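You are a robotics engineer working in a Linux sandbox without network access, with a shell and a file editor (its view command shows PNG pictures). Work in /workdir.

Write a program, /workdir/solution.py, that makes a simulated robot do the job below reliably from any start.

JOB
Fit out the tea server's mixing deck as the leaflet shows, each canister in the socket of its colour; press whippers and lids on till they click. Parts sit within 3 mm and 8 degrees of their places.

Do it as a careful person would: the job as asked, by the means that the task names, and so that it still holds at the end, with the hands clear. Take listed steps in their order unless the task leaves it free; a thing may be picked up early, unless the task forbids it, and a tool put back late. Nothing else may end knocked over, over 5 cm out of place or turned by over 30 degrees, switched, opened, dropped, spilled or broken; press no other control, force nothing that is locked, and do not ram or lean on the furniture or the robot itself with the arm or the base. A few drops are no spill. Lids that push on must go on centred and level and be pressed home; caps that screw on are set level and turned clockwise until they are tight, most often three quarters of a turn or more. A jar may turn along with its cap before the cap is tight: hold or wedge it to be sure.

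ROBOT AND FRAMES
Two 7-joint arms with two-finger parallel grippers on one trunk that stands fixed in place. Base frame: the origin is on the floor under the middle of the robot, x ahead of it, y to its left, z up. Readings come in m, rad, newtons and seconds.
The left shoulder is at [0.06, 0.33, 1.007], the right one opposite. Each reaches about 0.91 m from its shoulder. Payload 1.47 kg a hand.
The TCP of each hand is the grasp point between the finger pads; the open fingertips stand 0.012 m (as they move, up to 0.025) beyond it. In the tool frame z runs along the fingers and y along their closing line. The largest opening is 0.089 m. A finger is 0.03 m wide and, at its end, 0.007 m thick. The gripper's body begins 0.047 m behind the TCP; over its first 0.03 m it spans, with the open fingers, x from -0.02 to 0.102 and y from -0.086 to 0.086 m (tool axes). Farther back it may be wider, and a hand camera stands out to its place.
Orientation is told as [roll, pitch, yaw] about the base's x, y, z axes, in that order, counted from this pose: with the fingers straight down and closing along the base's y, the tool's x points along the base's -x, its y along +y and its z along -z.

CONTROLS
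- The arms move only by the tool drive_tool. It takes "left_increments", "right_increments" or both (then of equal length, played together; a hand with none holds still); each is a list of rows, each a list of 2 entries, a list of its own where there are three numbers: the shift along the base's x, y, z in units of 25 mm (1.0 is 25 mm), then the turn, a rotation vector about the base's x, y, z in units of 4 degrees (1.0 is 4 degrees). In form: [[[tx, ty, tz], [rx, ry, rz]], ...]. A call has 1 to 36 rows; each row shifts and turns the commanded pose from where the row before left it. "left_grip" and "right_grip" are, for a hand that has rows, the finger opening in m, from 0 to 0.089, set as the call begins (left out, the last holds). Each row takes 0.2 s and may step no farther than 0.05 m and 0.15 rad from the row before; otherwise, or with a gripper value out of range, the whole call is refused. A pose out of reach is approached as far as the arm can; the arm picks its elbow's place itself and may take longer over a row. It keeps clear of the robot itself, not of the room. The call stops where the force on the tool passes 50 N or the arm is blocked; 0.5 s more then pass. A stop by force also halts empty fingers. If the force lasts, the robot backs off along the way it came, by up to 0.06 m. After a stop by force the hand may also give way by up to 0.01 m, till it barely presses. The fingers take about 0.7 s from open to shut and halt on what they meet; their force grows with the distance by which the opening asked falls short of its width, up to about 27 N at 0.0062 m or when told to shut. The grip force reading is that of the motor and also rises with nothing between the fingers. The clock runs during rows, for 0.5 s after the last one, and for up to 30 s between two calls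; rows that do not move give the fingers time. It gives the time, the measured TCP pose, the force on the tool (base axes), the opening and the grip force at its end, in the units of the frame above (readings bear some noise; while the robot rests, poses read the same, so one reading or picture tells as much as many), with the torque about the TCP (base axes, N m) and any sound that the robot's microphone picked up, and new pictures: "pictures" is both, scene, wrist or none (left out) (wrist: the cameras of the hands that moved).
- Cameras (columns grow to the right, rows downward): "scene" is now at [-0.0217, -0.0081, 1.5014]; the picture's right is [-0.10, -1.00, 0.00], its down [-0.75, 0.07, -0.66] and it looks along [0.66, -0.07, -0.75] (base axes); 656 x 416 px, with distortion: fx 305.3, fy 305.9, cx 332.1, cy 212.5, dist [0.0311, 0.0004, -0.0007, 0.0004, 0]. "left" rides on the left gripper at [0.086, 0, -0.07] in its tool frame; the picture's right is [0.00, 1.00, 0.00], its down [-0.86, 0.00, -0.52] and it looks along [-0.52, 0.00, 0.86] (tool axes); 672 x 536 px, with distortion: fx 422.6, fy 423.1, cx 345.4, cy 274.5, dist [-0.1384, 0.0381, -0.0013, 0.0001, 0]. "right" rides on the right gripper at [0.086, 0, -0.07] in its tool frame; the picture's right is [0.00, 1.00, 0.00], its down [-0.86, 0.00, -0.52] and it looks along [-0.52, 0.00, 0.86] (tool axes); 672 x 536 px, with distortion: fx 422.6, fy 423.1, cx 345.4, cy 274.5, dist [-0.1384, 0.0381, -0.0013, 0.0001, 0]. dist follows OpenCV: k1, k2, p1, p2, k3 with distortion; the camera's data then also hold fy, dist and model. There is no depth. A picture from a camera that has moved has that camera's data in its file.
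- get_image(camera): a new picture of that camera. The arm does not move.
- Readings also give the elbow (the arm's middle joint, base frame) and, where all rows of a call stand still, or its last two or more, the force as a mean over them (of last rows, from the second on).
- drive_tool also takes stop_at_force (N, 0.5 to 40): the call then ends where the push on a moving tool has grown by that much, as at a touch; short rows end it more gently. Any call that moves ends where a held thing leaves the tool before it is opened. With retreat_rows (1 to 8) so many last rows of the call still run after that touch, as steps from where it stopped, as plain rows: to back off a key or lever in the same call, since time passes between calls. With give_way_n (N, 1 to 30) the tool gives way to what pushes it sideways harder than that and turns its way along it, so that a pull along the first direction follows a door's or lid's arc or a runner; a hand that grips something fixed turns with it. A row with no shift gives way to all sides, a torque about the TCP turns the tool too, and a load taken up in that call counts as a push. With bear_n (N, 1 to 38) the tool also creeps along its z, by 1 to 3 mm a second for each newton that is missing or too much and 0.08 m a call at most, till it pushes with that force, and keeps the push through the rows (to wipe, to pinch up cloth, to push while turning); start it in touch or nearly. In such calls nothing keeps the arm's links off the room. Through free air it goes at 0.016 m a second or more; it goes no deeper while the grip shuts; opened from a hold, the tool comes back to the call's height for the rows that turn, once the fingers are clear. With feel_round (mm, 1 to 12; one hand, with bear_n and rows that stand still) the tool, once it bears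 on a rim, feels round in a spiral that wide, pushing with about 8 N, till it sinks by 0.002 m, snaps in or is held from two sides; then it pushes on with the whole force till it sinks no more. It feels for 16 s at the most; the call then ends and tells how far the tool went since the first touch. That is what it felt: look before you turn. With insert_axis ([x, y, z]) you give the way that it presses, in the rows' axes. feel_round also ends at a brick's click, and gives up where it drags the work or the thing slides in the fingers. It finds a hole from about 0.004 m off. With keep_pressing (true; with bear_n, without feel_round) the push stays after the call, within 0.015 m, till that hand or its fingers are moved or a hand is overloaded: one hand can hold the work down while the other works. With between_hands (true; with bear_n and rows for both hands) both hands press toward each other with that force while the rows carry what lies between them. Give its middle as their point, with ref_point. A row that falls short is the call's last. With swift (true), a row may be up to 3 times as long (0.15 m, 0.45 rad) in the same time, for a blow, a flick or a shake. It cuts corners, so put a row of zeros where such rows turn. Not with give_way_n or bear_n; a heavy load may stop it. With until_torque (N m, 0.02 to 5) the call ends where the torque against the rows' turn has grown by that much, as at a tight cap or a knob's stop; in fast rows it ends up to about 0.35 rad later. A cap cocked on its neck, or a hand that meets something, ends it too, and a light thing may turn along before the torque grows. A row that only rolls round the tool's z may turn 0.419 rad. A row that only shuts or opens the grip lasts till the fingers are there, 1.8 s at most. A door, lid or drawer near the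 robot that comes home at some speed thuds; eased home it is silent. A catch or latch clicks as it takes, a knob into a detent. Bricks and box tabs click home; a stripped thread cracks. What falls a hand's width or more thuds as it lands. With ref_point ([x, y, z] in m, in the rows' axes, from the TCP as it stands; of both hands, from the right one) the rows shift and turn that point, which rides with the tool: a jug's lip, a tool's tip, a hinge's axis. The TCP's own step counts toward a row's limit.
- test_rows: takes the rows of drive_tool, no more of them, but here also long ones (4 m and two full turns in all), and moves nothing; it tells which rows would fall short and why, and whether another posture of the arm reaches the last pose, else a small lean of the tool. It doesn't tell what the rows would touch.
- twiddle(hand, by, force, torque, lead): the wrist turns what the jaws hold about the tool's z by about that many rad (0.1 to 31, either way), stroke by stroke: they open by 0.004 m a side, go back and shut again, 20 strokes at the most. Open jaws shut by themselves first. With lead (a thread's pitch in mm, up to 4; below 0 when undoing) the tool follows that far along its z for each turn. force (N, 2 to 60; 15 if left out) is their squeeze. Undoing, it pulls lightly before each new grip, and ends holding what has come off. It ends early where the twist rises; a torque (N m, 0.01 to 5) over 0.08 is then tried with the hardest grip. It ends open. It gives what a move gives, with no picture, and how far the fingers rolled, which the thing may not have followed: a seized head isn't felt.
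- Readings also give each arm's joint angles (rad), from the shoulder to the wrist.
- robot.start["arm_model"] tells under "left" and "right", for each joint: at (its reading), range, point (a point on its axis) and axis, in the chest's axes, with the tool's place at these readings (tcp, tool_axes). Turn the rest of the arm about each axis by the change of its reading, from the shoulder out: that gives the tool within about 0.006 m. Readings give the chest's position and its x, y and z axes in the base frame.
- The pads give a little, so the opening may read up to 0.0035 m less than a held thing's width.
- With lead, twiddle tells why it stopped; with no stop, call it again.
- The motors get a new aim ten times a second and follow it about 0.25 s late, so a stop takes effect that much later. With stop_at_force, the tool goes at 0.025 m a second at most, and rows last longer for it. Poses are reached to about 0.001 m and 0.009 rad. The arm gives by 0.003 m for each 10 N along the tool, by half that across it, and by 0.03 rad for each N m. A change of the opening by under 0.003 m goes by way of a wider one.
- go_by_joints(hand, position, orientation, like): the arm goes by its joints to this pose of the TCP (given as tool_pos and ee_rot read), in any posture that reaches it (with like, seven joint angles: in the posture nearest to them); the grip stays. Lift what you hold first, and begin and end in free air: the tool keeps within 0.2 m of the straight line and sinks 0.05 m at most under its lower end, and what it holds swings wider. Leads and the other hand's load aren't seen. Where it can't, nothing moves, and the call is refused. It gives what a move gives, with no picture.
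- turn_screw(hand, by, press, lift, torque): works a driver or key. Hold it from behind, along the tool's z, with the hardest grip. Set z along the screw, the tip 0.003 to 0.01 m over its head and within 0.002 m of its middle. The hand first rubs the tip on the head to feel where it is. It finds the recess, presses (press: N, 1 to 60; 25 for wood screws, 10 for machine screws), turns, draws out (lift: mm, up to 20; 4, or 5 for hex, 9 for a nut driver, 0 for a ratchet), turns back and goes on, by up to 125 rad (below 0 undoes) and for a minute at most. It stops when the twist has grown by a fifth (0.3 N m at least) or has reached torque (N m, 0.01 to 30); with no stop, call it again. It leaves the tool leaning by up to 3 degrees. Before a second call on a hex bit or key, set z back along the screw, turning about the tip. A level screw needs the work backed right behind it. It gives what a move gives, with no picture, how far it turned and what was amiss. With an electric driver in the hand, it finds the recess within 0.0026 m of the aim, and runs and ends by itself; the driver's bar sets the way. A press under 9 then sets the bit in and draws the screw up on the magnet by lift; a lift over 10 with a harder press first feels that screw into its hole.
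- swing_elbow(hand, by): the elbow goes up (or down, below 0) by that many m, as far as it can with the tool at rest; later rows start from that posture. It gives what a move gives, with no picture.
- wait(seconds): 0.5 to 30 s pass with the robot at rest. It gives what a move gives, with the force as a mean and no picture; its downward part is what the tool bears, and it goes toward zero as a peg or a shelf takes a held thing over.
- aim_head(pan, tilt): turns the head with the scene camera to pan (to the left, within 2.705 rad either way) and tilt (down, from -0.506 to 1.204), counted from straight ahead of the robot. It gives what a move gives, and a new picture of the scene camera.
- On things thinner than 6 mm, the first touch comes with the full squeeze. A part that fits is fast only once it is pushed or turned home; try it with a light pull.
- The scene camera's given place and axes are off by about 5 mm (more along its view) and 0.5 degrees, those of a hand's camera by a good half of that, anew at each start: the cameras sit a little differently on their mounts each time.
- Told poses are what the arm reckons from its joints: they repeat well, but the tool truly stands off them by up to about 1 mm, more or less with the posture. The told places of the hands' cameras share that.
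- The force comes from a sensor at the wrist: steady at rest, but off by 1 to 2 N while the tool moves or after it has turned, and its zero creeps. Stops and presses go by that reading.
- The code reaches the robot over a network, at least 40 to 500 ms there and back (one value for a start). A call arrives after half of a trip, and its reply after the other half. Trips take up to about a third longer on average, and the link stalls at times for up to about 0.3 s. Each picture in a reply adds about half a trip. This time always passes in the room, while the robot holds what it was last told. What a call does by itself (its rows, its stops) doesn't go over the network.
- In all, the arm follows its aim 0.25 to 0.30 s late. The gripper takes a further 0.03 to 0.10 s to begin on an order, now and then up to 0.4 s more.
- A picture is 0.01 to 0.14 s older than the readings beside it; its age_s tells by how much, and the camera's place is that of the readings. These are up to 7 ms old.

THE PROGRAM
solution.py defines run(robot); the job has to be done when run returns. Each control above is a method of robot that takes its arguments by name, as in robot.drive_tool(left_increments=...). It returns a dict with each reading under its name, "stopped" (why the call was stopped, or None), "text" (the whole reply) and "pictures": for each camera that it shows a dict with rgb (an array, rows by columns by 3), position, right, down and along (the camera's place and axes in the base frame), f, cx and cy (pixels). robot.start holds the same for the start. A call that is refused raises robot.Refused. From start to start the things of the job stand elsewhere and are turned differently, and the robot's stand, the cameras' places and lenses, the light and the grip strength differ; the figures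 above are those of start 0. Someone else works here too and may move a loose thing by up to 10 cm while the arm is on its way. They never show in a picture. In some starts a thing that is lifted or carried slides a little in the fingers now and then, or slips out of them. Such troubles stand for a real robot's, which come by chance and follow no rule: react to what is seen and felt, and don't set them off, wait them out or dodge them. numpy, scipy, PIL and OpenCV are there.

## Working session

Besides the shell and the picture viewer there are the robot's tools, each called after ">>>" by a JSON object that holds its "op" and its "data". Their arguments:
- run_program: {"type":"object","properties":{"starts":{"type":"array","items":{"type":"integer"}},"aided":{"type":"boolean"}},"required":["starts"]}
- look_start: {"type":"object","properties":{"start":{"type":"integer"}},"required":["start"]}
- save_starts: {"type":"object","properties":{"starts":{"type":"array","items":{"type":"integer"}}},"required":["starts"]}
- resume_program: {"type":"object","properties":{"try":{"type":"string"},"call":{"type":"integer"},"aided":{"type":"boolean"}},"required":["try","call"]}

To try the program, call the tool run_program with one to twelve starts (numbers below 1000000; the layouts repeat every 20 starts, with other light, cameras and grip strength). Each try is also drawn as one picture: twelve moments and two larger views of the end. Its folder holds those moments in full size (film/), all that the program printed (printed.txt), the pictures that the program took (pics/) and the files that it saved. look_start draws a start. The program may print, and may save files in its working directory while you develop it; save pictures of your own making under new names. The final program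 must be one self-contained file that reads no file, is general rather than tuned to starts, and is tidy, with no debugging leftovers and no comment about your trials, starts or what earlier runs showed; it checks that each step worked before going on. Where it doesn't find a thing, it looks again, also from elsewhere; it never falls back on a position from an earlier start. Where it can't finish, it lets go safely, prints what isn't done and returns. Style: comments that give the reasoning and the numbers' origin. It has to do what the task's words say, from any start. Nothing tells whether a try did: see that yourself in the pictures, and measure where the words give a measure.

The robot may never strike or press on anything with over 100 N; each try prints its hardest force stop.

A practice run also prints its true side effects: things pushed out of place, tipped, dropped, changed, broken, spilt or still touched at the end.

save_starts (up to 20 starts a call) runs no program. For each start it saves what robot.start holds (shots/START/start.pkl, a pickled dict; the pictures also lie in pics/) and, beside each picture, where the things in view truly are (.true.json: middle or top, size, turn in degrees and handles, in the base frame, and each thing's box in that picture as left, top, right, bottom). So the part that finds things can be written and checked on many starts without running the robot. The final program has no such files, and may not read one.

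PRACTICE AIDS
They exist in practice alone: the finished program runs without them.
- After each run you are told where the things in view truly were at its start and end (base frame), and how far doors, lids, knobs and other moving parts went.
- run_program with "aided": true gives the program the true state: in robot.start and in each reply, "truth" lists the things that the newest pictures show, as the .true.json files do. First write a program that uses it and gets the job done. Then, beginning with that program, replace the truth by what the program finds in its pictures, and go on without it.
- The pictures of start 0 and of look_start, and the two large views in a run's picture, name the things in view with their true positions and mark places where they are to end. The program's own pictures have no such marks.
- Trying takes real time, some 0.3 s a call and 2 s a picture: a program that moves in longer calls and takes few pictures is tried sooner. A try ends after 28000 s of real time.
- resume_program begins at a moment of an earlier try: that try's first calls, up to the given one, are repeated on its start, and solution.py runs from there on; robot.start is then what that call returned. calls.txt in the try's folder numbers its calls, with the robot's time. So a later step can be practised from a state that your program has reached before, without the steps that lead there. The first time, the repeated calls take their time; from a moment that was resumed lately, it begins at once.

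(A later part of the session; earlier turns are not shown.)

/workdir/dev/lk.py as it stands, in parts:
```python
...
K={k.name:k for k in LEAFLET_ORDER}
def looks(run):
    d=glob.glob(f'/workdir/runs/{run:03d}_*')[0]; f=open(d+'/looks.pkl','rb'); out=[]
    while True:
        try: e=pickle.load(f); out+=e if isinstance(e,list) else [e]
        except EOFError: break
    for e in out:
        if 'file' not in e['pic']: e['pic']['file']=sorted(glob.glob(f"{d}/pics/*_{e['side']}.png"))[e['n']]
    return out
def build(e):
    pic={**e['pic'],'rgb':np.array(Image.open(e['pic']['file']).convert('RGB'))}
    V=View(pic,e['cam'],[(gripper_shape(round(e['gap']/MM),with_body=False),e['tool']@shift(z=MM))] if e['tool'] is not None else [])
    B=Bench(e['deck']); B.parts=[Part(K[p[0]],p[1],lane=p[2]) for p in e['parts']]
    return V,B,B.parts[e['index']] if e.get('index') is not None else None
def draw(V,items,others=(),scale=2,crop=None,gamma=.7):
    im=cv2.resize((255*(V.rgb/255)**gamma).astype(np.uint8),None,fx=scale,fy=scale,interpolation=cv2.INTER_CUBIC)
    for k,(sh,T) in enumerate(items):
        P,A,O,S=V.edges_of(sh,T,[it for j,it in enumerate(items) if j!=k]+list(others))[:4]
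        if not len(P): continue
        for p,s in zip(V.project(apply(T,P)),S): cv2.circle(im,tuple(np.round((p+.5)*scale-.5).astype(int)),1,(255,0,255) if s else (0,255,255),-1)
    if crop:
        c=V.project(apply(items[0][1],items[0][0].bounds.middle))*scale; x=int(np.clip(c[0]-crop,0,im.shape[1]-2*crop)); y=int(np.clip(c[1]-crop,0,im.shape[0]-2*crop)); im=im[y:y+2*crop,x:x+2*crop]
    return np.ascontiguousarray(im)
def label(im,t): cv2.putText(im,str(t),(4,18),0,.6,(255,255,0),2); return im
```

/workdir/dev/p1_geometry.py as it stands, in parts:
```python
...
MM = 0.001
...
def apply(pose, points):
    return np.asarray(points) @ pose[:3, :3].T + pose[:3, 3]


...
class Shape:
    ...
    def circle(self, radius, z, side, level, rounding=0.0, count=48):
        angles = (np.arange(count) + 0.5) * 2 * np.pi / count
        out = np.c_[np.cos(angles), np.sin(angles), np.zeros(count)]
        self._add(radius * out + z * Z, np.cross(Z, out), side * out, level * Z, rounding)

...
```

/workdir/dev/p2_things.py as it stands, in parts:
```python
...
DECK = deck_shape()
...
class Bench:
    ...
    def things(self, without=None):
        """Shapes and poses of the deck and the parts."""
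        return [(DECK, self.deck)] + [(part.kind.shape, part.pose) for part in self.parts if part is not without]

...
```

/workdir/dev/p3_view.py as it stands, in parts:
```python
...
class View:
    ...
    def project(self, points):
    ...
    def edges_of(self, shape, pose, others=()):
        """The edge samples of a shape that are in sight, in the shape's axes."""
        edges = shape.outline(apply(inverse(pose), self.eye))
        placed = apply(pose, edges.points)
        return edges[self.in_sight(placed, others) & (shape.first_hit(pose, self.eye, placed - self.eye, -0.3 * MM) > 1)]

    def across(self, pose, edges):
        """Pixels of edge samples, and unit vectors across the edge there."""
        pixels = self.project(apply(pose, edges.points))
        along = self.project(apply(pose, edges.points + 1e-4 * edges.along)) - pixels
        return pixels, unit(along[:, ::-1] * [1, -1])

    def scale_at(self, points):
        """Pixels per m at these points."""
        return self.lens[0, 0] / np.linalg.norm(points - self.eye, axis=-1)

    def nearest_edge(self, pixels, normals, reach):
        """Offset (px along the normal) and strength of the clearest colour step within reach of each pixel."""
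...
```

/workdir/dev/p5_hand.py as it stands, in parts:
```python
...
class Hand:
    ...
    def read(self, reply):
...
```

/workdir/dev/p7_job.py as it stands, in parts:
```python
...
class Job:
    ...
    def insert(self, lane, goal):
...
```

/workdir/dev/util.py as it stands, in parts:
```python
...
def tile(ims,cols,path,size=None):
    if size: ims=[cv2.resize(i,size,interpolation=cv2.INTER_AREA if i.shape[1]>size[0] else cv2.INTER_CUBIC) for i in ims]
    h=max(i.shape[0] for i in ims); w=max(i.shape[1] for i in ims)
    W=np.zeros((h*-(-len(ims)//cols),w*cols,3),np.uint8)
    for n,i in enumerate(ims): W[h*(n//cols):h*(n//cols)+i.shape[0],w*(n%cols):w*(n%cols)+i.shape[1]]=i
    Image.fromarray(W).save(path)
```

>>> {"op": "run_program", "data": {"starts": [2,3,4,6,7,9], "aided": true}}

```text
start 2: the program ran to its end; ended at 515 s after 297 calls; force stops 0; side effects: none; picture: runs/010_start2/film.png
truly, at the start (base frame, m): mixing deck middle [0.689, -0.025, 0.77], turned -91.0 degrees; mixing bowl middle [0.565, -0.195, 0.767], turned -91.0 degrees; blue funnel middle [0.658, -0.197, 0.76], turned -91.0 degrees; green canister middle [0.593, 0.226, 0.791], turned -91.0 degrees; mixing bowl middle [0.564, -0.277, 0.767], turned -91.0 degrees; blue funnel middle [0.657, -0.279, 0.76], turned -91.0 degrees; brown canister middle [0.595, 0.308, 0.791], turned -91.0 degrees; mixing bowl middle [0.563, -0.359, 0.767], turned -91.0 degrees; blue funnel middle [0.656, -0.361, 0.76], turned -91.0 degrees; red canister middle [0.592, 0.144, 0.791], turned -91.0 degrees; yellow whipper middle [0.729, -0.198, 0.769], turned -91.0 degrees; canister lid middle [0.727, 0.142, 0.758], turned -91.0 degrees; yellow whipper middle [0.728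, -0.28, 0.769], turned -91.0 degrees; canister lid middle [0.729, 0.224, 0.758], turned -91.0 degrees; yellow whipper middle [0.727, -0.362, 0.769], turned -91.0 degrees; canister lid middle [0.73, 0.306, 0.758], turned -91.0 degrees
truly, at the end (base frame, m): mixing deck middle [0.69, -0.025, 0.77], turned -91.0 degrees; mixing bowl middle [0.645, 0.054, 0.787], turned -91.0 degrees; blue funnel middle [0.655, 0.053, 0.808], turned -92.0 degrees; green canister middle [0.707, 0.052, 0.811], turned -91.0 degrees; mixing bowl middle [0.643, -0.025, 0.787], turned -91.0 degrees; blue funnel middle [0.653, -0.025, 0.808], turned -92.0 degrees; brown canister middle [0.706, -0.026, 0.811], turned -91.0 degrees; mixing bowl middle [0.642, -0.102, 0.787], turned -93.0 degrees; blue funnel middle [0.652, -0.103, 0.808], turned -92.0 degrees; red canister middle [0.705, -0.103, 0.811], turned -91.0 degrees; yellow whipper middle [0.654, 0.053, 0.795], turned -92.0 degrees; canister lid middle [0.731, -0.104, 0.854], turned -91.0 degrees; yellow whipper middle [0.653, -0.025, 0.795], turned -92.0 degrees; canister lid middle [0.733, 0.051, 0.854], turned -91.0 degrees; yellow whipper middle [0.651, -0.103, 0.795], turned -93.0 degrees; canister lid middle [0.732, -0.027, 0.854], turned -91.0 degrees
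Trouble: the bowl has slid too far in the fingers
Trouble: the bowl is no longer where it was
Trouble: the canister is no longer where it was
Trouble: the left hand did not get there (out of reach)
Trouble: the lid is no longer where it was
Trouble: the lid is no longer where it was
Trouble: the lid is no longer where it was
Done.

start 3: the program ran to its end; ended at 499 s after 236 calls; force stops 0; side effects: none; picture: runs/010_start3/film.png
truly, at the start (base frame, m): mixing deck middle [0.689, -0.006, 0.77], turned -92.0 degrees; mixing bowl middle [0.562, -0.174, 0.767], turned -92.0 degrees; blue funnel middle [0.655, -0.177, 0.76], turned -92.0 degrees; green canister middle [0.597, 0.247, 0.791], turned -92.0 degrees; mixing bowl middle [0.56, -0.256, 0.767], turned -92.0 degrees; blue funnel middle [0.653, -0.259, 0.76], turned -92.0 degrees; brown canister middle [0.6, 0.329, 0.791], turned -92.0 degrees; mixing bowl middle [0.557, -0.338, 0.767], turned -92.0 degrees; blue funnel middle [0.65, -0.341, 0.76], turned -92.0 degrees; red canister middle [0.594, 0.165, 0.791], turned -92.0 degrees; yellow whipper middle [0.726, -0.179, 0.769], turned -92.0 degrees; canister lid middle [0.73, 0.161, 0.758], turned -92.0 degrees; yellow whipper middle [0.724, -0.261, 0.769], turned -92.0 degrees; canister lid middle [0.732, 0.243, 0.758], turned -92.0 degrees; yellow whipper middle [0.721, -0.343, 0.769], turned -92.0 degrees; canister lid middle [0.735, 0.325, 0.758], turned -92.0 degrees
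truly, at the end (base frame, m): mixing deck middle [0.689, -0.006, 0.77], turned -92.0 degrees; mixing bowl middle [0.646, 0.073, 0.787], turned -92.0 degrees; blue funnel middle [0.656, 0.073, 0.808], turned -94.0 degrees; green canister middle [0.708, 0.072, 0.811], turned -92.0 degrees; mixing bowl middle [0.643, -0.005, 0.787], turned -90.0 degrees; blue funnel middle [0.652, -0.004, 0.808], turned -94.0 degrees; brown canister middle [0.706, -0.006, 0.811], turned -91.0 degrees; mixing bowl middle [0.641, -0.083, 0.787], turned -91.0 degrees; blue funnel middle [0.65, -0.083, 0.808], turned -94.0 degrees; red canister middle [0.703, -0.085, 0.811], turned -92.0 degrees; yellow whipper middle [0.655, 0.073, 0.795], turned -94.0 degrees; canister lid middle [0.728, -0.086, 0.854], turned -92.0 degrees; yellow whipper middle [0.652, -0.005, 0.795], turned -94.0 degrees; canister lid middle [0.734, 0.071, 0.854], turned -92.0 degrees; yellow whipper middle [0.65, -0.083, 0.795], turned -94.0 degrees; canister lid middle [0.731, -0.007, 0.854], turned -92.0 degrees
Done.

start 4: the program ran to its end; ended at 532 s after 239 calls; force stops 0; side effects: none; picture: runs/010_start4/film.png
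truly, at the start (base frame, m): mixing deck middle [0.685, -0.033, 0.77], turned -89.0 degrees; mixing bowl middle [0.568, -0.208, 0.767], turned -89.0 degrees; blue funnel middle [0.661, -0.206, 0.76], turned -89.0 degrees; green canister middle [0.58, 0.215, 0.791], turned -89.0 degrees; mixing bowl middle [0.569, -0.29, 0.767], turned -89.0 degrees; blue funnel middle [0.662, -0.288, 0.76], turned -89.0 degrees; brown canister middle [0.578, 0.297, 0.791], turned -89.0 degrees; mixing bowl middle [0.571, -0.372, 0.767], turned -89.0 degrees; blue funnel middle [0.664, -0.37, 0.76], turned -89.0 degrees; red canister middle [0.581, 0.133, 0.791], turned -89.0 degrees; yellow whipper middle [0.732, -0.204, 0.769], turned -89.0 degrees; canister lid middle [0.717, 0.135, 0.758], turned -89.0 degrees; yellow whipper middle [0.733, -0.286, 0.769], turned -89.0 degrees; canister lid middle [0.715, 0.217, 0.758], turned -89.0 degrees; yellow whipper middle [0.735, -0.368, 0.769], turned -89.0 degrees; canister lid middle [0.713, 0.299, 0.758], turned -89.0 degrees
truly, at the end (base frame, m): mixing deck middle [0.685, -0.033, 0.77], turned -89.0 degrees; mixing bowl middle [0.534, 0.033, 0.767], turned -89.0 degrees; blue funnel middle [0.661, -0.206, 0.76], turned -89.0 degrees; green canister middle [0.58, 0.215, 0.791], turned -89.0 degrees; mixing bowl middle [0.569, -0.29, 0.767], turned -89.0 degrees; blue funnel middle [0.662, -0.288, 0.76], turned -89.0 degrees; brown canister middle [0.578, 0.297, 0.791], turned -89.0 degrees; mixing bowl middle [0.571, -0.372, 0.767], turned -89.0 degrees; blue funnel middle [0.664, -0.37, 0.76], turned -89.0 degrees; red canister middle [0.581, 0.133, 0.791], turned -89.0 degrees; yellow whipper middle [0.732, -0.204,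 0.769], turned -89.0 degrees; yellow whipper middle [0.733, -0.286, 0.769], turned -89.0 degrees; canister lid middle [0.715, 0.217, 0.758], turned -89.0 degrees; yellow whipper middle [0.735, -0.368, 0.769], turned -89.0 degrees; canister lid middle [0.713, 0.299, 0.758], turned -89.0 degrees; beige work board middle [0.685, -0.033, 0.745], turned -89.0 degrees
Trouble: the bowl does not go in
Trouble: the bowl is no longer where it was
Trouble: the bowl is no longer where it was
Trouble: the bowl is no longer where it was
Trouble: the bowl is no longer where it was
Trouble: the bowl is no longer where it was
Trouble: the bowl is no longer where it was
Trouble: the bowl is no longer where it was
Trouble: the bowl is no longer where it was
Trouble: the bowl is no longer where it was
Trouble: the bowl is no longer where it was
Trouble: the bowl is no longer where it was
Trouble: the bowl is no longer where it was
Trouble: the bowl is no longer where it was
Trouble: the bowl is no longer where it was
Trouble: the bowl is no longer where it was
Trouble: the bowl is no longer where it was
Trouble: the bowl is no longer where it was
Trouble: the bowl is no longer where it was
Trouble: the bowl is no longer where it was
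Trouble: the bowl is no longer where it was
Trouble: the bowl is no longer where it was
Trouble: the bowl is no longer where it was
Trouble: the bowl is no longer where it was
Trouble: the bowl is no longer where it was
Trouble: the bowl is no longer where it was
Stopped: too much has gone wrong
Not done: bowl 1, bowl 2, bowl 3, whipper 1, whipper 2, whipper 3, funnel 1, funnel 2, funnel 3, canister 3, canister 2, canister 1, lid 1, lid 2, lid 3

start 6: the program ran to its end; ended at 604 s after 340 calls; force stops 0; side effects: none; picture: runs/010_start6/film.png
truly, at the start (base frame, m): mixing deck middle [0.69, -0.053, 0.77], turned -91.0 degrees; mixing bowl middle [0.565, -0.222, 0.767], turned -91.0 degrees; blue funnel middle [0.658, -0.224, 0.76], turned -91.0 degrees; green canister middle [0.594, 0.2, 0.791], turned -91.0 degrees; mixing bowl middle [0.563, -0.304, 0.767], turned -91.0 degrees; blue funnel middle [0.656, -0.306, 0.76], turned -91.0 degrees; brown canister middle [0.596, 0.281, 0.791], turned -91.0 degrees; mixing bowl middle [0.562, -0.386, 0.767], turned -91.0 degrees; blue funnel middle [0.655, -0.388, 0.76], turned -91.0 degrees; red canister middle [0.593, 0.118, 0.791], turned -91.0 degrees; yellow whipper middle [0.729, -0.225, 0.769], turned -91.0 degrees; canister lid middle [0.728, 0.115, 0.758], turned -91.0 degrees; yellow whipper middle [0.727, -0.307, 0.769], turned -91.0 degrees; canister lid middle [0.73, 0.197, 0.758], turned -91.0 degrees; yellow whipper middle [0.726, -0.389, 0.769], turned -91.0 degrees; canister lid middle [0.731, 0.279, 0.758], turned -91.0 degrees
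truly, at the end (base frame, m): mixing deck middle [0.69, -0.052, 0.77], turned -91.0 degrees; mixing bowl middle [0.645, 0.027, 0.787], turned -92.0 degrees; blue funnel middle [0.654, 0.026, 0.808], turned -92.0 degrees; green canister middle [0.708, 0.025, 0.811], turned -91.0 degrees; mixing bowl middle [0.644, -0.051, 0.787], turned -93.0 degrees; blue funnel middle [0.653, -0.052, 0.808], turned -92.0 degrees; brown canister middle [0.706, -0.053, 0.811], turned -91.0 degrees; mixing bowl middle [0.643, -0.13, 0.787], turned -91.0 degrees; blue funnel middle [0.652, -0.129, 0.808], turned -92.0 degrees; red canister middle [0.704, -0.131, 0.811], turned -91.0 degrees; yellow whipper middle [0.654, 0.026, 0.795], turned -93.0 degrees; canister lid middle [0.729, -0.132, 0.854], turned -91.0 degrees; yellow whipper middle [0.653, -0.052, 0.795], turned -92.0 degrees; canister lid middle [0.733, 0.024, 0.854], turned -91.0 degrees; yellow whipper middle [0.651, -0.13, 0.795], turned -93.0 degrees; canister lid middle [0.732, -0.053, 0.854], turned -90.0 degrees
Trouble: the bowl has slid too far in the fingers
Trouble: the bowl is no longer where it was
Trouble: the place for the canister is not to be seen
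Trouble: the place for the canister is not to be seen
Trouble: the place for the canister is not to be seen
Trouble: the left hand did not get there (out of reach)
Trouble: the lid is no longer where it was
Trouble: the lid is no longer where it was
Trouble: the lid is no longer where it was
Done.

start 7: the program ran to its end; ended at 970 s after 505 calls; force stops 0; side effects: none; picture: runs/010_start7/film.png
truly, at the start (base frame, m): mixing deck middle [0.689, -0.049, 0.77], turned -90.0 degrees; mixing bowl middle [0.568, -0.221, 0.767], turned -90.0 degrees; blue funnel middle [0.661, -0.221, 0.76], turned -90.0 degrees; green canister middle [0.588, 0.201, 0.791], turned -90.0 degrees; mixing bowl middle [0.568, -0.303, 0.767], turned -90.0 degrees; blue funnel middle [0.661, -0.303, 0.76], turned -90.0 degrees; brown canister middle [0.588, 0.283, 0.791], turned -90.0 degrees; mixing bowl middle [0.568, -0.385, 0.767], turned -90.0 degrees; blue funnel middle [0.661, -0.385, 0.76], turned -90.0 degrees; red canister middle [0.588, 0.119, 0.791], turned -90.0 degrees; yellow whipper middle [0.732, -0.221, 0.769], turned -90.0 degrees; canister lid middle [0.724, 0.119, 0.758], turned -90.0 degrees; yellow whipper middle [0.732, -0.303, 0.769], turned -90.0 degrees; canister lid middle [0.724, 0.201, 0.758], turned -90.0 degrees; yellow whipper middle [0.732, -0.385, 0.769], turned -90.0 degrees; canister lid middle [0.724, 0.283, 0.758], turned -90.0 degrees
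truly, at the end (base frame, m): mixing deck middle [0.689, -0.049, 0.77], turned -90.0 degrees; mixing bowl middle [0.644, 0.029, 0.787], turned -90.0 degrees; blue funnel middle [0.653, 0.029, 0.808], turned -90.0 degrees; green canister middle [0.706, 0.03, 0.811], turned -90.0 degrees; mixing bowl middle [0.643, -0.049, 0.787], turned -90.0 degrees; blue funnel middle [0.653, -0.049, 0.808], turned -90.0 degrees; brown canister middle [0.706, -0.048, 0.811], turned -90.0 degrees; mixing bowl middle [0.644, -0.127, 0.787], turned -91.0 degrees; blue funnel middle [0.653, -0.127, 0.808], turned -90.0 degrees; red canister middle [0.706, -0.126, 0.811], turned -90.0 degrees; yellow whipper middle [0.652, 0.029, 0.795], turned -90.0 degrees; canister lid middle [0.732, -0.126, 0.854], turned -90.0 degrees; yellow whipper middle [0.652, -0.049, 0.795], turned -90.0 degrees; canister lid middle [0.732, 0.03, 0.854], turned -90.0 degrees; yellow whipper middle [0.652, -0.127, 0.795], turned -90.0 degrees; canister lid middle [0.732, -0.048, 0.854], turned -90.0 degrees
Trouble: the bowl does not go in
Trouble: the bowl does not go in
Trouble: the bowl does not go in
Trouble: the bowl does not go in
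Trouble: the bowl does not go in
Trouble: the bowl does not go in
Trouble: the bowl does not go in
Trouble: the bowl does not go in
Trouble: the bowl is no longer where it was
Trouble: the left hand did not get there (out of reach)
Trouble: the lid is no longer where it was
Trouble: the lid is no longer where it was
Done.

start 9: the program ran to its end; ended at 175 s after 51 calls; force stops 0; side effects: none; picture: runs/010_start9/film.png
truly, at the start (base frame, m): mixing deck middle [0.684, -0.01, 0.77], turned -89.0 degrees; mixing bowl middle [0.565, -0.184, 0.767], turned -89.0 degrees; blue funnel middle [0.658, -0.183, 0.76], turned -89.0 degrees; green canister middle [0.579, 0.238, 0.791], turned -89.0 degrees; mixing bowl middle [0.566, -0.266, 0.767], turned -89.0 degrees; blue funnel middle [0.659, -0.265, 0.76], turned -89.0 degrees; brown canister middle [0.578, 0.32, 0.791], turned -89.0 degrees; mixing bowl middle [0.568, -0.348, 0.767], turned -89.0 degrees; blue funnel middle [0.661, -0.347, 0.76], turned -89.0 degrees; red canister middle [0.581, 0.156, 0.791], turned -89.0 degrees; yellow whipper middle [0.729, -0.181, 0.769], turned -89.0 degrees; canister lid middle [0.716, 0.158, 0.758], turned -89.0 degrees; yellow whipper middle [0.73, -0.263, 0.769], turned -89.0 degrees; canister lid middle [0.715, 0.24, 0.758], turned -89.0 degrees; yellow whipper middle [0.732, -0.345, 0.769], turned -89.0 degrees; canister lid middle [0.714, 0.322, 0.758], turned -89.0 degrees
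truly, at the end (base frame, m): mixing deck middle [0.684, -0.01, 0.77], turned -89.0 degrees; mixing bowl middle [0.565, -0.184, 0.767], turned -89.0 degrees; blue funnel middle [0.658, -0.183, 0.76], turned -89.0 degrees; green canister middle [0.579, 0.238, 0.791], turned -89.0 degrees; mixing bowl middle [0.566, -0.266, 0.767], turned -89.0 degrees; blue funnel middle [0.659, -0.265, 0.76], turned -89.0 degrees; brown canister middle [0.578, 0.32, 0.791], turned -89.0 degrees; mixing bowl middle [0.568, -0.348, 0.767], turned -89.0 degrees; blue funnel middle [0.661, -0.347, 0.76], turned -89.0 degrees; red canister middle [0.581, 0.156, 0.791], turned -89.0 degrees; yellow whipper middle [0.729, -0.181, 0.769], turned -89.0 degrees; canister lid middle [0.716, 0.158, 0.758], turned -89.0 degrees; yellow whipper middle [0.73, -0.263, 0.769], turned -89.0 degrees; canister lid middle [0.715, 0.24, 0.758], turned -89.0 degrees; yellow whipper middle [0.732, -0.345, 0.769], turned -89.0 degrees; canister lid middle [0.714, 0.322, 0.758], turned -89.0 degrees
Stopped: not to be found: bowl
Not done: bowl 1, bowl 2, bowl 3, whipper 1, whipper 2, whipper 3, funnel 1, funnel 2, funnel 3, canister 3, canister 2, canister 1, lid 1, lid 2, lid 3
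```

```bash
cd /workdir && head -60 runs/010_start4/log.txt | cut -c1-170 | sed -n '16,60p'; echo; grep -n "find bowl\|gone" runs/010_start9/log.txt | cut -c1-150 | head -40
```

```text
 26   46 calibrated <686.0 -32.7 745.7 y1.2 l0.0> [-1.5 -0.5 -0.6 4.5 -0.8 0.3] [-139.5 -5.8 2.4]
 28   48 find funnel [665.8 -379.7 757.7] 0.97 0.88 0.99 <666.5 -370.4 745.7 y-0.0 l0.0>
 28   48 find funnel [662.2 -196.8 757.7] 0.97 0.88 0.96 <663.3 -206.4 745.7 y-0.0 l0.0>
 28   48 find funnel [665.3 -291.2 757.7] 1.00 1.00 1.00 <664.9 -288.4 745.7 y-0.0 l0.0>
 28   48 find whipper [732.6 -363.7 769.1] 1.00 0.94 1.00 <737.8 -369.0 745.7 y0.0 l0.0>
 28   48 find whipper [728.7 -287.8 769.1] 0.94 0.99 0.86 <736.2 -287.1 745.7 y0.0 l0.0>
 28   48 find whipper [726.3 -212.0 769.1] 0.97 0.94 0.57 <734.4 -204.9 745.7 y0.0 l0.0>
 28   48 find bowl [575.4 -291.4 766.1] 0.99 0.83 0.94 <580.9 -290.1 745.7 y1.1 l0.0>
 28   48 find bowl [574.6 -206.5 766.1] 0.96 0.84 0.90 <579.3 -208.1 745.7 y0.5 l0.0>
 28   48 find bowl [578.1 -373.5 766.1] 0.97 0.86 0.90 <582.6 -372.1 745.7 y1.0 l0.0>
 28   48 find lid [494.9 -230.8 755.3] 0.65 0.77 0.74 <483.7 -236.6 745.7 y89.1 l0.0>
 31   57 find canister [603.6 134.1 794.9] 0.80 0.86 1.00 <606.8 132.4 745.7 y1.4 l0.0>
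 31   57 find canister [599.3 300.6 794.9] 0.80 0.86 0.94 <603.6 299.3 745.7 y0.7 l0.0>
 31   57 find canister [593.6 215.8 794.9] 0.81 0.92 0.94 <605.2 216.1 745.7 y1.3 l0.0>
 31   57 find lid [716.1 217.9 755.3] 0.95 0.85 1.00 <717.4 219.0 745.7 y1.3 l0.0>
 31   57 find lid [714.6 300.2 755.3] 0.96 0.77 1.00 <715.6 301.4 745.7 y1.1 l0.0>
 31   57 find lid [719.1 132.9 755.3] 0.98 0.77 1.00 <718.9 135.5 745.7 y-179.3 l0.0>
 31   57 == bowl 0 right 0.81 76.00 <578 -208 781 h1 t10> <646 44 801 h1 t10>
 34   65 resight 0.93 0.77 [-1.6 0.6 -0.0]
 36   68 resight 0.92 0.77 [0.4 0.2 0.0]
 37   71 grip 54.00 [0.0 0.1 0.2]
 39   75 hold 0.95 0.76 [-0.4 0.2 -0.1 -2.6 -1.3 -1.8]
 39   75 seat 0.99 0.46 [-0.3 -0.3 0.4 0.1]
 41   80 push 6 [0.4 0.1 2.2] [0.1 0.1 0.6] []
 42   82 push 9 [0.6 0.5 2.1] [-1.2 -0.3 7.3] []
 45   85 hold 0.93 0.76 [0.3 -0.1 0.2 -0.7 -1.7 -0.5]
 45   85 seat 0.99 0.46 [0.4 0.2 -0.0 -0.1]
 47   91 push 6 [0.7 0.6 2.0] [-0.5 0.2 0.5] []
 48   93 push 9 [-0.3 -0.1 2.3] [0.3 0.1 0.7] []
 51   96 hold 0.95 0.76 [-0.2 0.2 -0.1 -0.5 0.1 -0.3]
 51   96 seat 1.00 0.46 [-0.3 0.1 0.0 -0.1]
 53  102 push 6 [0.9 0.5 1.9] [0.4 0.0 -0.1] []
 54  103 push 9 [0.5 0.3 2.0] [-0.1 0.2 7.2] []
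 55  106 TROUBLE the bowl does not go in
 63  122 gone canister 0.70 0.82 <606.8 132.4 745.7 y1.4 l0.0>
 63  122 gone canister 0.72 0.78 <605.2 216.1 745.7 y1.3 l0.0>
 63  122 gone lid 0.60 0.67 <715.6 301.4 745.7 y1.1 l0.0>
 63  122 find canister [608.5 144.8 795.3] 0.78 0.82 0.85 <608.8 135.6 746.1 y-179.3 l0.0>
 63  122 find canister [611.2 209.5 795.3] 0.74 0.77 0.96 <607.6 219.7 746.1 y1.6 l0.0>
 63  122 find canister [561.3 225.9 795.3] 0.65 0.80 0.37 <543.6 226.3 746.1 y-178.0 l0.0>
 63  122 find canister [548.8 139.9 795.3] 0.62 0.80 0.22 <544.9 160.2 746.1 y0.2 l0.0>
 63  122 find canister [635.0 234.4 795.3] 0.80 0.77 0.96 <606.7 219.6 746.1 y1.6 l0.0>
 63  122 find lid [746.8 317.3 755.7] 0.73 0.58 0.76 <715.9 298.8 746.1 y-179.6 l0.0>
 63  122 find lid [717.2 317.6 755.7] 0.66 0.66 0.70 <711.3 298.6 746.1 y3.4 l0.0>
 63  122 find lid [716.3 303.1 755.7] 0.66 0.66 0.70 <711.2 298.6 746.1 y3.4 l0.0>

23: 28   55 find bowl [845.5 -509.9 769.8] 0.00 0.08 1.00 <815.7 -539.7 749.4 y0.0 l0.0>
24: 28   55 find bowl [736.8 -488.5 769.8] 0.00 0.43 1.00 <707.0 -518.3 749.4 y0.0 l0.0>
25: 28   55 find bowl [629.8 -516.3 769.8] 0.00 0.08 1.00 <600.0 -546.1 749.4 y0.0 l0.0>
26: 28   55 find bowl [669.4 -439.3 769.8] 0.06 0.92 0.96 <643.8 -417.1 749.4 y-60.1 l0.0>
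27: 28   55 find bowl [795.9 -455.9 769.8] 0.02 0.92 0.95 <779.6 -426.0 749.4 y-88.0 l0.0>
28: 28   55 find bowl [565.6 -521.6 769.8] 0.12 0.61 0.99 <540.1 -491.7 749.4 y31.9 l0.0>
29: 28   55 find bowl [734.1 -422.7 769.8] 0.12 0.89 0.76 <713.5 -392.6 749.4 y-102.2 l0.0>
30: 28   55 find bowl [605.9 -451.9 769.8] 0.09 0.75 0.97 <584.6 -429.8 749.4 y20.4 l0.0>
42: 31   72 find bowl [712.1 242.1 769.8] 0.40 0.86 0.86 <704.6 242.4 749.4 y153.9 l0.0>
43: 31   72 find bowl [709.4 318.9 769.8] 0.42 0.83 0.83 <703.3 320.6 749.4 y-147.2 l0.0>
44: 31   72 find bowl [713.3 162.7 769.8] 0.40 0.82 0.87 <711.1 165.5 749.4 y134.0 l0.0>
45: 31   72 find bowl [492.6 187.4 769.8] 0.42 0.83 1.00 <467.7 182.3 749.4 y-27.1 l0.0>
49: 33   84 find bowl [572.8 -278.1 769.8] 0.82 0.40 0.92 <573.9 -265.7 749.4 y58.0 l0.0>
50: 33   84 find bowl [881.0 200.3 769.8] 0.59 0.40 0.60 <885.4 208.6 749.4 y95.3 l0.0>
51: 33   84 find bowl [493.7 7.1 769.8] 0.41 0.48 0.95 <474.2 -8.0 749.4 y-22.0 l0.0>
52: 33   84 find bowl [877.5 147.3 769.8] 0.78 0.12 1.00 <906.3 165.2 749.4 y-70.3 l0.0>
53: 33   84 find bowl [497.7 -43.9 769.8] 0.44 0.68 0.77 <488.9 -25.0 749.4 y37.0 l0.0>
54: 33   84 find bowl [582.3 -201.8 769.8] 0.96 0.41 0.98 <572.5 -184.0 749.4 y36.0 l0.0>
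55: 33   84 find bowl [882.9 230.9 769.8] 0.56 0.38 0.60 <886.0 211.4 749.4 y93.9 l0.0>
56: 33   84 find bowl [496.2 45.6 769.8] 0.36 0.84 0.67 <493.9 38.6 749.4 y82.1 l0.0>
57: 36  102 find bowl [575.0 -416.2 769.8] 0.35 0.80 0.97 <592.4 -386.8 749.4 y-93.9 l0.0>
58: 36  102 find bowl [786.5 -412.2 769.8] 0.18 0.50 0.83 <762.8 -390.6 749.4 y-55.3 l0.0>
59: 36  102 find bowl [716.1 -412.0 769.8] 0.14 0.64 0.76 <741.7 -383.6 749.4 y-56.2 l0.0>
60: 36  102 find bowl [633.7 -413.2 769.8] 0.16 0.58 0.82 <646.4 -385.5 749.4 y-82.2 l0.0>
61: 36  102 find bowl [569.3 -364.4 769.8] 0.61 0.92 0.92 <576.0 -342.8 749.4 y7.1 l0.0>
62: 36  102 find bowl [530.6 -419.8 769.8] 0.20 0.77 0.84 <530.7 -389.4 749.4 y-86.3 l0.0>
63: 36  102 find bowl [676.4 -412.2 769.8] 0.18 0.61 0.75 <654.5 -381.9 749.4 y-136.1 l0.0>
64: 36  102 find bowl [752.9 -412.1 769.8] 0.11 0.60 0.86 <742.8 -394.3 749.4 y-61.9 l0.0>
65: 42  126 gone bowl 0.65 0.63 <573.9 -265.7 749.4 y58.0 l0.0>
66: 42  126 find bowl [736.8 -575.1 769.8] 0.10 0.76 0.98 <735.5 -597.3 749.4 y72.1 l0.0>
67: 42  126 find bowl [673.7 -577.5 769.8] 0.09 0.75 0.99 <687.2 -596.6 749.4 y101.9 l0.0>
68: 42  126 find bowl [799.5 -581.1 769.8] 0.11 0.78 0.99 <824.1 -595.2 749.4 y84.1 l0.0>
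69: 42  126 find bowl [848.6 -598.2 769.8] 0.18 0.64 0.73 <834.3 -627.6 749.4 y7.8 l0.0>
70: 42  126 find bowl [709.9 -528.0 769.8] 0.02 0.92 0.78 <711.3 -513.6 749.4 y-2.0 l0.0>
71: 42  126 find bowl [632.6 -600.7 769.8] 0.11 0.63 0.74 <603.0 -595.8 749.4 y93.9 l0.0>
72: 42  126 find bowl [771.7 -548.9 769.8] 0.00 0.79 0.90 <761.2 -547.5 749.4 y136.0 l0.0>
73: 42  126 find bowl [901.6 -131.3 769.8] 0.59 0.28 0.97 <928.0 -155.7 749.4 y16.1 l0.0>
74: 45  144 find bowl [892.7 208.3 769.8] 0.58 0.14 0.94 <908.6 195.4 749.4 y168.0 l0.0>
75: 45  144 find bowl [898.3 128.6 769.8] 0.63 0.33 1.00 <916.1 115.3 749.4 y-41.9 l0.0>
76: 45  144 find bowl [895.8 165.6 769.8] 0.52 0.35 0.95 <906.7 190.8 749.4 y71.8 l0.0>
```

```bash
cd /workdir && sed -n '30,50p' runs/010_start7/log.txt | cut -c1-170; grep -n -B7 "TROUBLE the bowl has slid" runs/010_start2/log.txt runs/010_start6/log.txt | cut -c1-200;  grep -B3 "TROUBLE the \(left\|place\|canister\)" runs/010_start[26]/log.txt | cut -c1-200
```

```text
 31   66 find canister [612.4 286.2 799.1] 0.97 0.83 0.93 <614.8 285.3 749.9 y0.0 l0.0>
 31   66 find lid [726.1 201.3 759.5] 0.95 0.85 1.00 <726.1 202.8 749.9 y1.0 l0.0>
 31   66 find lid [726.6 287.5 759.5] 1.00 0.77 0.99 <725.6 285.2 749.9 y0.2 l0.0>
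 31   66 find lid [727.1 121.4 759.5] 0.94 0.77 0.99 <725.9 120.3 749.9 y0.3 l0.0>
 31   66 == bowl 0 right 0.81 76.00 <577 -221 785 h-0 t10> <652 29 805 h-0 t10>
 34   74 resight 0.97 0.81 [0.7 -0.5 1.3]
 36   78 resight 0.94 0.71 [-0.5 -0.3 0.0]
 37   80 grip 54.00 [0.1 0.2 0.4]
 39   85 held 0.86 [-0.7 0.6 -0.3 -5.6 1.6 -3.9] 0.89 [-1.3 0.6 -17.1 1.1 671.5 -9.9]
 39   85 hold 0.86 0.76 [-0.7 0.6 -0.3 -5.6 1.6 -3.9]
 39   85 seat 0.98 0.51 [-0.8 0.1 0.1 0.3]
 41   91 push 6 [0.2 -0.3 -0.2] [-0.2 0.3 0.9] []
 42   91 held 0.82 [0.4 0.1 0.1 -4.8 -1.2 -3.3] 0.84 [0.7 0.2 -0.1 -7.0 2.5 -4.8]
 42   91 hold 0.82 0.76 [0.4 0.1 0.1 -4.8 -1.2 -3.3]
 42   91 home? [0.7 -0.3 -0.3 -3.6 -0.4 2.9]
 44   94 == bowl 1 right 0.82 76.00 <576 -303 785 h-1 t10> <651 -49 805 h-0 t10>
 46   97 resight 0.97 0.81 [0.4 -0.2 1.9]
 48  101 resight 0.92 0.77 [0.3 -0.4 -0.0]
 49  103 grip 54.00 [0.0 -0.2 0.2]
 51  108 hold 0.91 0.75 [-0.6 0.3 -0.2 0.7 1.7 0.5]
 51  108 seat 0.98 0.67 [0.5 0.0 0.2 -0.1]
runs/010_start2/log.txt-53- 58  103 == bowl 2 right 0.84 76.00 <571 -361 784 h-1 t10> <650 -103 805 h-1 t10>
runs/010_start2/log.txt-54- 60  106 resight 0.97 0.80 [-0.4 0.1 0.5]
runs/010_start2/log.txt-55- 62  109 resight 0.90 0.77 [0.2 0.5 -0.0]
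runs/010_start2/log.txt-56- 63  111 grip 54.00 [0.3 0.0 0.0]
runs/010_start2/log.txt-57- 65  115 held 0.41 [0.1 -0.5 0.0 -0.8 -0.4 -0.5] 0.86 [3.1 -0.7 -18.2 10.9 668.9 -12.4]
runs/010_start2/log.txt-58- 65  115 hold 0.86 0.50 [3.1 -0.7 -18.2 10.9 668.9 -12.4]
runs/010_start2/log.txt-59- 65  115 seat 0.93 0.39 [-0.5 -0.1 -0.1 -0.1]
runs/010_start2/log.txt:60: 65  115 TROUBLE the bowl has slid too far in the fingers
--
runs/010_start6/log.txt-45- 45   87 == bowl 1 right 0.82 76.00 <572 -305 784 h-1 t10> <652 -53 805 h-1 t10>
runs/010_start6/log.txt-46- 47   90 resight 0.96 0.77 [-0.1 -0.9 0.0]
runs/010_start6/log.txt-47- 49   93 resight 0.79 0.77 [-0.2 1.3 -0.0]
runs/010_start6/log.txt-48- 50   95 grip 54.10 [-0.1 0.2 -0.1]
runs/010_start6/log.txt-49- 52   99 held 0.38 [-0.0 0.1 0.3 -0.4 0.3 -0.3] 0.72 [-0.2 0.3 -9.8 1.4 696.7 -2.1]
runs/010_start6/log.txt-50- 52   99 hold 0.72 0.52 [-0.2 0.3 -9.8 1.4 696.7 -2.1]
runs/010_start6/log.txt-51- 52   99 seat 0.95 0.68 [-0.0 0.3 0.1 1.6]
runs/010_start6/log.txt:52: 52   99 TROUBLE the bowl has slid too far in the fingers
runs/010_start2/log.txt-195  317 == canister 0 left 0.65 70.00 <618 225 820 h-1 t10> <732 51 841 h-1 t10>
runs/010_start2/log.txt-197  320 resight 0.89 0.89 [-0.1 -0.2 -1.9]
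runs/010_start2/log.txt-199  323 resight 0.64 0.80 [0.1 -0.1 17.4]
runs/010_start2/log.txt:199  323 TROUBLE the canister is no longer where it was
--
runs/010_start2/log.txt-245  394 hold 0.98 0.73 [0.1 0.1 0.1 -0.5 0.5 1.4]
runs/010_start2/log.txt-245  394 home? [0.0 -0.2 -0.3 -0.3 -3.5 -4.4]
runs/010_start2/log.txt-247  396 == lid 2 left 10.30 80.00 <727 142 780 h89 t10> <553 117 781 h44 t10>
runs/010_start2/log.txt:248  409 TROUBLE the left hand did not get there (out of reach)
--
runs/010_start6/log.txt-203  350 grip 48.10 [-0.5 -0.4 0.1]
runs/010_start6/log.txt-205  355 hold 0.90 0.65 [0.4 -0.5 -0.9 0.1 1.3 0.8]
runs/010_start6/log.txt-205  355 seat 0.55 0.19 [0.6 0.3 0.1 -7.1]
runs/010_start6/log.txt:205  355 TROUBLE the place for the canister is not to be seen
--
runs/010_start6/log.txt-217  375 grip 48.10 [0.8 -0.2 0.2]
runs/010_start6/log.txt-219  379 hold 0.91 0.66 [0.0 -0.5 -0.4 -1.6 -6.9 12.9]
runs/010_start6/log.txt-219  379 seat 0.54 0.19 [0.5 0.1 0.3 -7.1]
runs/010_start6/log.txt:219  379 TROUBLE the place for the canister is not to be seen
--
runs/010_start6/log.txt-231  399 grip 48.10 [0.3 -0.3 0.5]
runs/010_start6/log.txt-233  403 hold 0.89 0.66 [0.3 0.3 -1.0 2.1 -0.7 0.6]
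runs/010_start6/log.txt-233  403 seat 0.62 0.19 [0.7 -0.6 0.1 -7.2]
runs/010_start6/log.txt:233  403 TROUBLE the place for the canister is not to be seen
--
runs/010_start6/log.txt-282  481 hold 0.95 0.74 [-2.3 -0.4 1.0 -0.8 3.0 0.1]
runs/010_start6/log.txt-282  481 home? [-1.0 0.1 -1.6 -4.3 0.5 -0.4]
runs/010_start6/log.txt-284  484 == lid 2 left 10.20 80.00 <729 116 780 h89 t10> <589 124 780 h45 t10>
runs/010_start6/log.txt:285  496 TROUBLE the left hand did not get there (out of reach)
```

```bash
cd /workdir && head -16 runs/010_start4/log.txt | cut -c1-170; echo;  head -16 runs/010_start9/log.txt | cut -c1-170; echo; grep -B12 -m1 "TROUBLE" runs/010_start7/log.txt | cut -c1-170; for s in 2 3 6 7; do grep "calib" runs/010_start$s/log.txt; done
```

```text
  3    8 head <682.0 -32.0 750.0 y0.0 l0.0>
  5   13 deck 0.99 <684.7 -32.1 750.9 y1.1 l0.1>
  7   15 deck 0.97 <685.0 -31.4 751.7 y1.2 l0.1>
  9   18 deck 0.98 <684.8 -32.0 751.7 y1.2 l0.2>
 11   21 deck 0.96 <685.8 -31.7 752.0 y1.2 l0.1>
 13   24 deck 0.98 <686.4 -31.9 751.8 y1.3 l0.1>
 15   27 deck 0.97 <684.9 -32.1 752.0 y1.1 l0.1>
 15   27 calib rms 0.25
 15   27 calibrated <685.5 -32.5 750.4 y1.1 l0.0> [1.4 -0.5 1.4 -0.2 -2.2 1.0] [-141.8 -13.5 2.8]
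 18   33 deck 0.98 <684.3 -32.8 744.7 y1.4 l0.1>
 20   36 deck 0.96 <683.7 -33.1 745.7 y1.3 l0.2>
 22   39 deck 0.97 <684.1 -34.9 745.7 y1.2 l0.1>
 24   42 deck 1.00 <686.8 -34.8 745.7 y1.2 l0.3>
 26   46 deck 0.79 <685.0 -34.7 740.7 y1.2 l2.3>
 26   46 calib rms 2.28
 26   46 calibrated <686.0 -32.7 745.7 y1.2 l0.0> [-1.5 -0.5 -0.6 4.5 -0.8 0.3] [-139.5 -5.8 2.4]

  3    9 head <690.0 -12.0 750.0 y0.0 l0.0>
  5   13 deck 0.99 <677.1 -7.4 750.7 y0.7 l0.1>
  7   16 deck 0.97 <677.0 -7.2 750.8 y0.7 l0.1>
  9   19 deck 0.97 <676.9 -11.3 751.3 y0.8 l0.0>
 11   22 deck 0.97 <677.8 -7.3 753.2 y0.8 l0.2>
 13   26 deck 0.98 <681.6 -4.5 751.4 y0.7 l0.3>
 15   30 deck 0.97 <678.2 -5.6 749.8 y0.7 l0.1>
 15   30 calib rms 0.18
 15   30 calibrated <681.9 -9.5 750.4 y0.9 l0.0> [2.9 -4.7 -0.1 0.6 -2.4 -3.1] [-139.0 -21.7 -0.4]
 18   37 deck 0.79 <680.3 -4.6 754.2 y1.2 l1.7>
 20   40 deck 0.96 <684.6 -5.9 757.6 y1.2 l0.3>
 22   45 deck 0.96 <684.6 -5.5 757.5 y1.1 l0.5>
 24   48 deck 0.99 <679.9 -7.4 757.2 y1.2 l0.4>
 26   52 deck 0.98 <678.6 -7.5 756.7 y1.3 l0.3>
 26   52 calib rms 1.38
 26   52 calibrated <682.9 -9.0 749.4 y0.9 l0.0> [2.3 -3.1 7.5 -2.1 4.5 5.5] [-137.5 -21.3 0.7]

 69  142 held 0.57 [-0.5 -0.3 -0.5 -0.1 -0.3 -0.1] 0.94 [-2.0 -0.4 -0.5 -2.1 -93.3 -1.8]
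 69  142 hold 0.94 0.69 [-2.0 -0.4 -0.5 -2.1 -93.3 -1.8]
 69  142 seat 0.94 0.47 [-0.2 0.6 -0.4 0.1]
 71  144 hold 0.94 0.69 [0.0 0.0 -0.2 -0.2 0.1 -0.1]
 71  144 seat 0.94 0.47 [-0.0 0.0 0.3 0.3]
 73  150 push 6 [0.4 0.3 7.7] [-0.3 0.1 0.4] []
 74  152 push 9 [0.2 -0.3 6.5] [0.0 -0.2 0.1] []
 77  155 held 0.61 [-0.6 -0.1 -0.1 -0.9 0.7 -1.0] 0.86 [-0.9 -0.1 -0.5 -1.0 -61.8 -0.9]
 77  155 hold 0.86 0.74 [-0.9 -0.1 -0.5 -1.0 -61.8 -0.9]
 77  155 seat 0.94 0.47 [0.2 -0.1 0.3 0.2]
 79  161 push 6 [0.2 0.8 7.7] [0.4 0.2 0.2] []
 80  163 push 9 [-0.5 0.5 7.2] [0.0 -0.1 0.1] []
 81  165 TROUBLE the bowl does not go in
 15   26 calib rms 0.13
 15   26 calibrated <689.8 -26.9 750.7 y-1.0 l0.0> [-1.6 -1.6 -3.3 -1.6 -0.9 -1.8] [-138.5 -18.8 0.7]
 26   46 calib rms 3.75
 26   46 calibrated <689.7 -26.6 749.5 y-0.8 l0.0> [-0.7 2.2 2.7 -2.5 3.7 -7.0] [-137.0 -18.0 0.9]
 15   32 calib rms 0.10
 15   32 calibrated <688.4 -7.2 749.9 y-1.8 l0.0> [-2.1 -0.6 1.2 -1.5 0.1 2.4] [-138.7 -16.4 0.6]
 26   56 calib rms 0.09
 26   56 calibrated <688.6 -6.0 750.0 y-1.9 l0.0> [-1.2 1.1 0.3 2.7 -0.5 0.7] [-137.4 -16.6 0.8]
 15   28 calib rms 0.21
 15   28 calibrated <689.7 -52.8 750.4 y-1.1 l0.0> [-0.5 -2.2 1.4 1.1 -3.4 -4.4] [-138.6 -20.1 0.7]
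 26   48 calib rms 0.28
 26   48 calibrated <690.7 -54.1 749.4 y-1.2 l0.0> [1.9 -1.0 -1.2 2.6 3.2 -1.8] [-137.1 -17.1 0.6]
 15   31 calib rms 0.18
 15   31 calibrated <690.2 -47.3 750.7 y0.1 l0.0> [1.8 1.9 -2.5 3.6 -0.3 -2.4] [-138.1 -20.1 0.4]
 26   52 calib rms 0.23
 26   52 calibrated <690.3 -49.5 749.9 y-0.2 l0.0> [3.1 -0.2 -5.9 0.7 -3.6 3.8] [-137.1 -17.6 0.8]
```

```bash
cd /workdir/dev && python3 - <<'E'
import re
s=open('lk.py').read()
s=s.replace("""def looks(run):
    d=glob.glob(f'/workdir/runs/{run:03d}_*')[0];""","""def rundir(run,start=None): return glob.glob(f'/workdir/runs/{run:03d}_*' if start is None else f'/workdir/runs/{run:03d}_start{start}')[0]
def at(run,start,call): return [e for e in looks(run,start) if e['call']==call][0]
def looks(run,start=None):
    d=rundir(run,start);""")
s=s.replace("""        P,A,O,S=V.edges_of(sh,T,[it for j,it in enumerate(items) if j!=k]+list(others))[:4]
        if not len(P): continue
        for p,s in zip(V.project(apply(T,P)),S): cv2.circle(im,tuple(np.round((p+.5)*scale-.5).astype(int)),1,(255,0,255) if s else (0,255,255),-1)""","""        E=V.edges_of(sh,T,[it for j,it in enumerate(items) if j!=k]+list(others))
        if not len(E): continue
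        sc=V.scale_at(apply(T,E.points)); _,st=V.nearest_edge(*V.across(T,E),np.maximum(0.4*MM*sc,1.0)+E.slack*sc)
        for p,s in zip(V.project(apply(T,E.points)),st): cv2.circle(im,tuple(np.round((p+.5)*scale-.5).astype(int)),1,(0,255,0) if s>3.5 else (255,255,0) if s>2 else (255,0,0),-1)""")
open('lk.py','w').write(s)
E
cat util.py | grep -A12 "def tile"
cat > /tmp/v1.py <<'E'
import sys; sys.path.insert(0,'/workdir/dev')
from lk import *
ims=[]
for run,st,call in [(9,1,235),(10,2,199),(10,6,49),(10,6,205)]:
    V,B,p=build(at(run,st,call))
    if call==205: ims.append(label(draw(V,[(DECK,B.deck)],[t for t in B.things() if t[0] is not DECK],scale=1),call)); continue
    tool=at(run,st,call)['tool']
    p=min(B.parts,key=lambda q:np.linalg.norm(q.pose[:2,3]-tool[:2,3]))
    ims.append(label(draw(V,[(p.kind.shape,p.pose)],B.things(p),scale=1),call))
tile(ims,2,'/tmp/a.png')
E
python3 /tmp/v1.py
```

```text
def tile(ims,cols,path,size=None):
    if size: ims=[cv2.resize(i,size,interpolation=cv2.INTER_AREA if i.shape[1]>size[0] else cv2.INTER_CUBIC) for i in ims]
    h=max(i.shape[0] for i in ims); w=max(i.shape[1] for i in ims)
    W=np.zeros((h*-(-len(ims)//cols),w*cols,3),np.uint8)
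    for n,i in enumerate(ims): W[h*(n//cols):h*(n//cols)+i.shape[0],w*(n%cols):w*(n%cols)+i.shape[1]]=i
    Image.fromarray(W).save(path)
```

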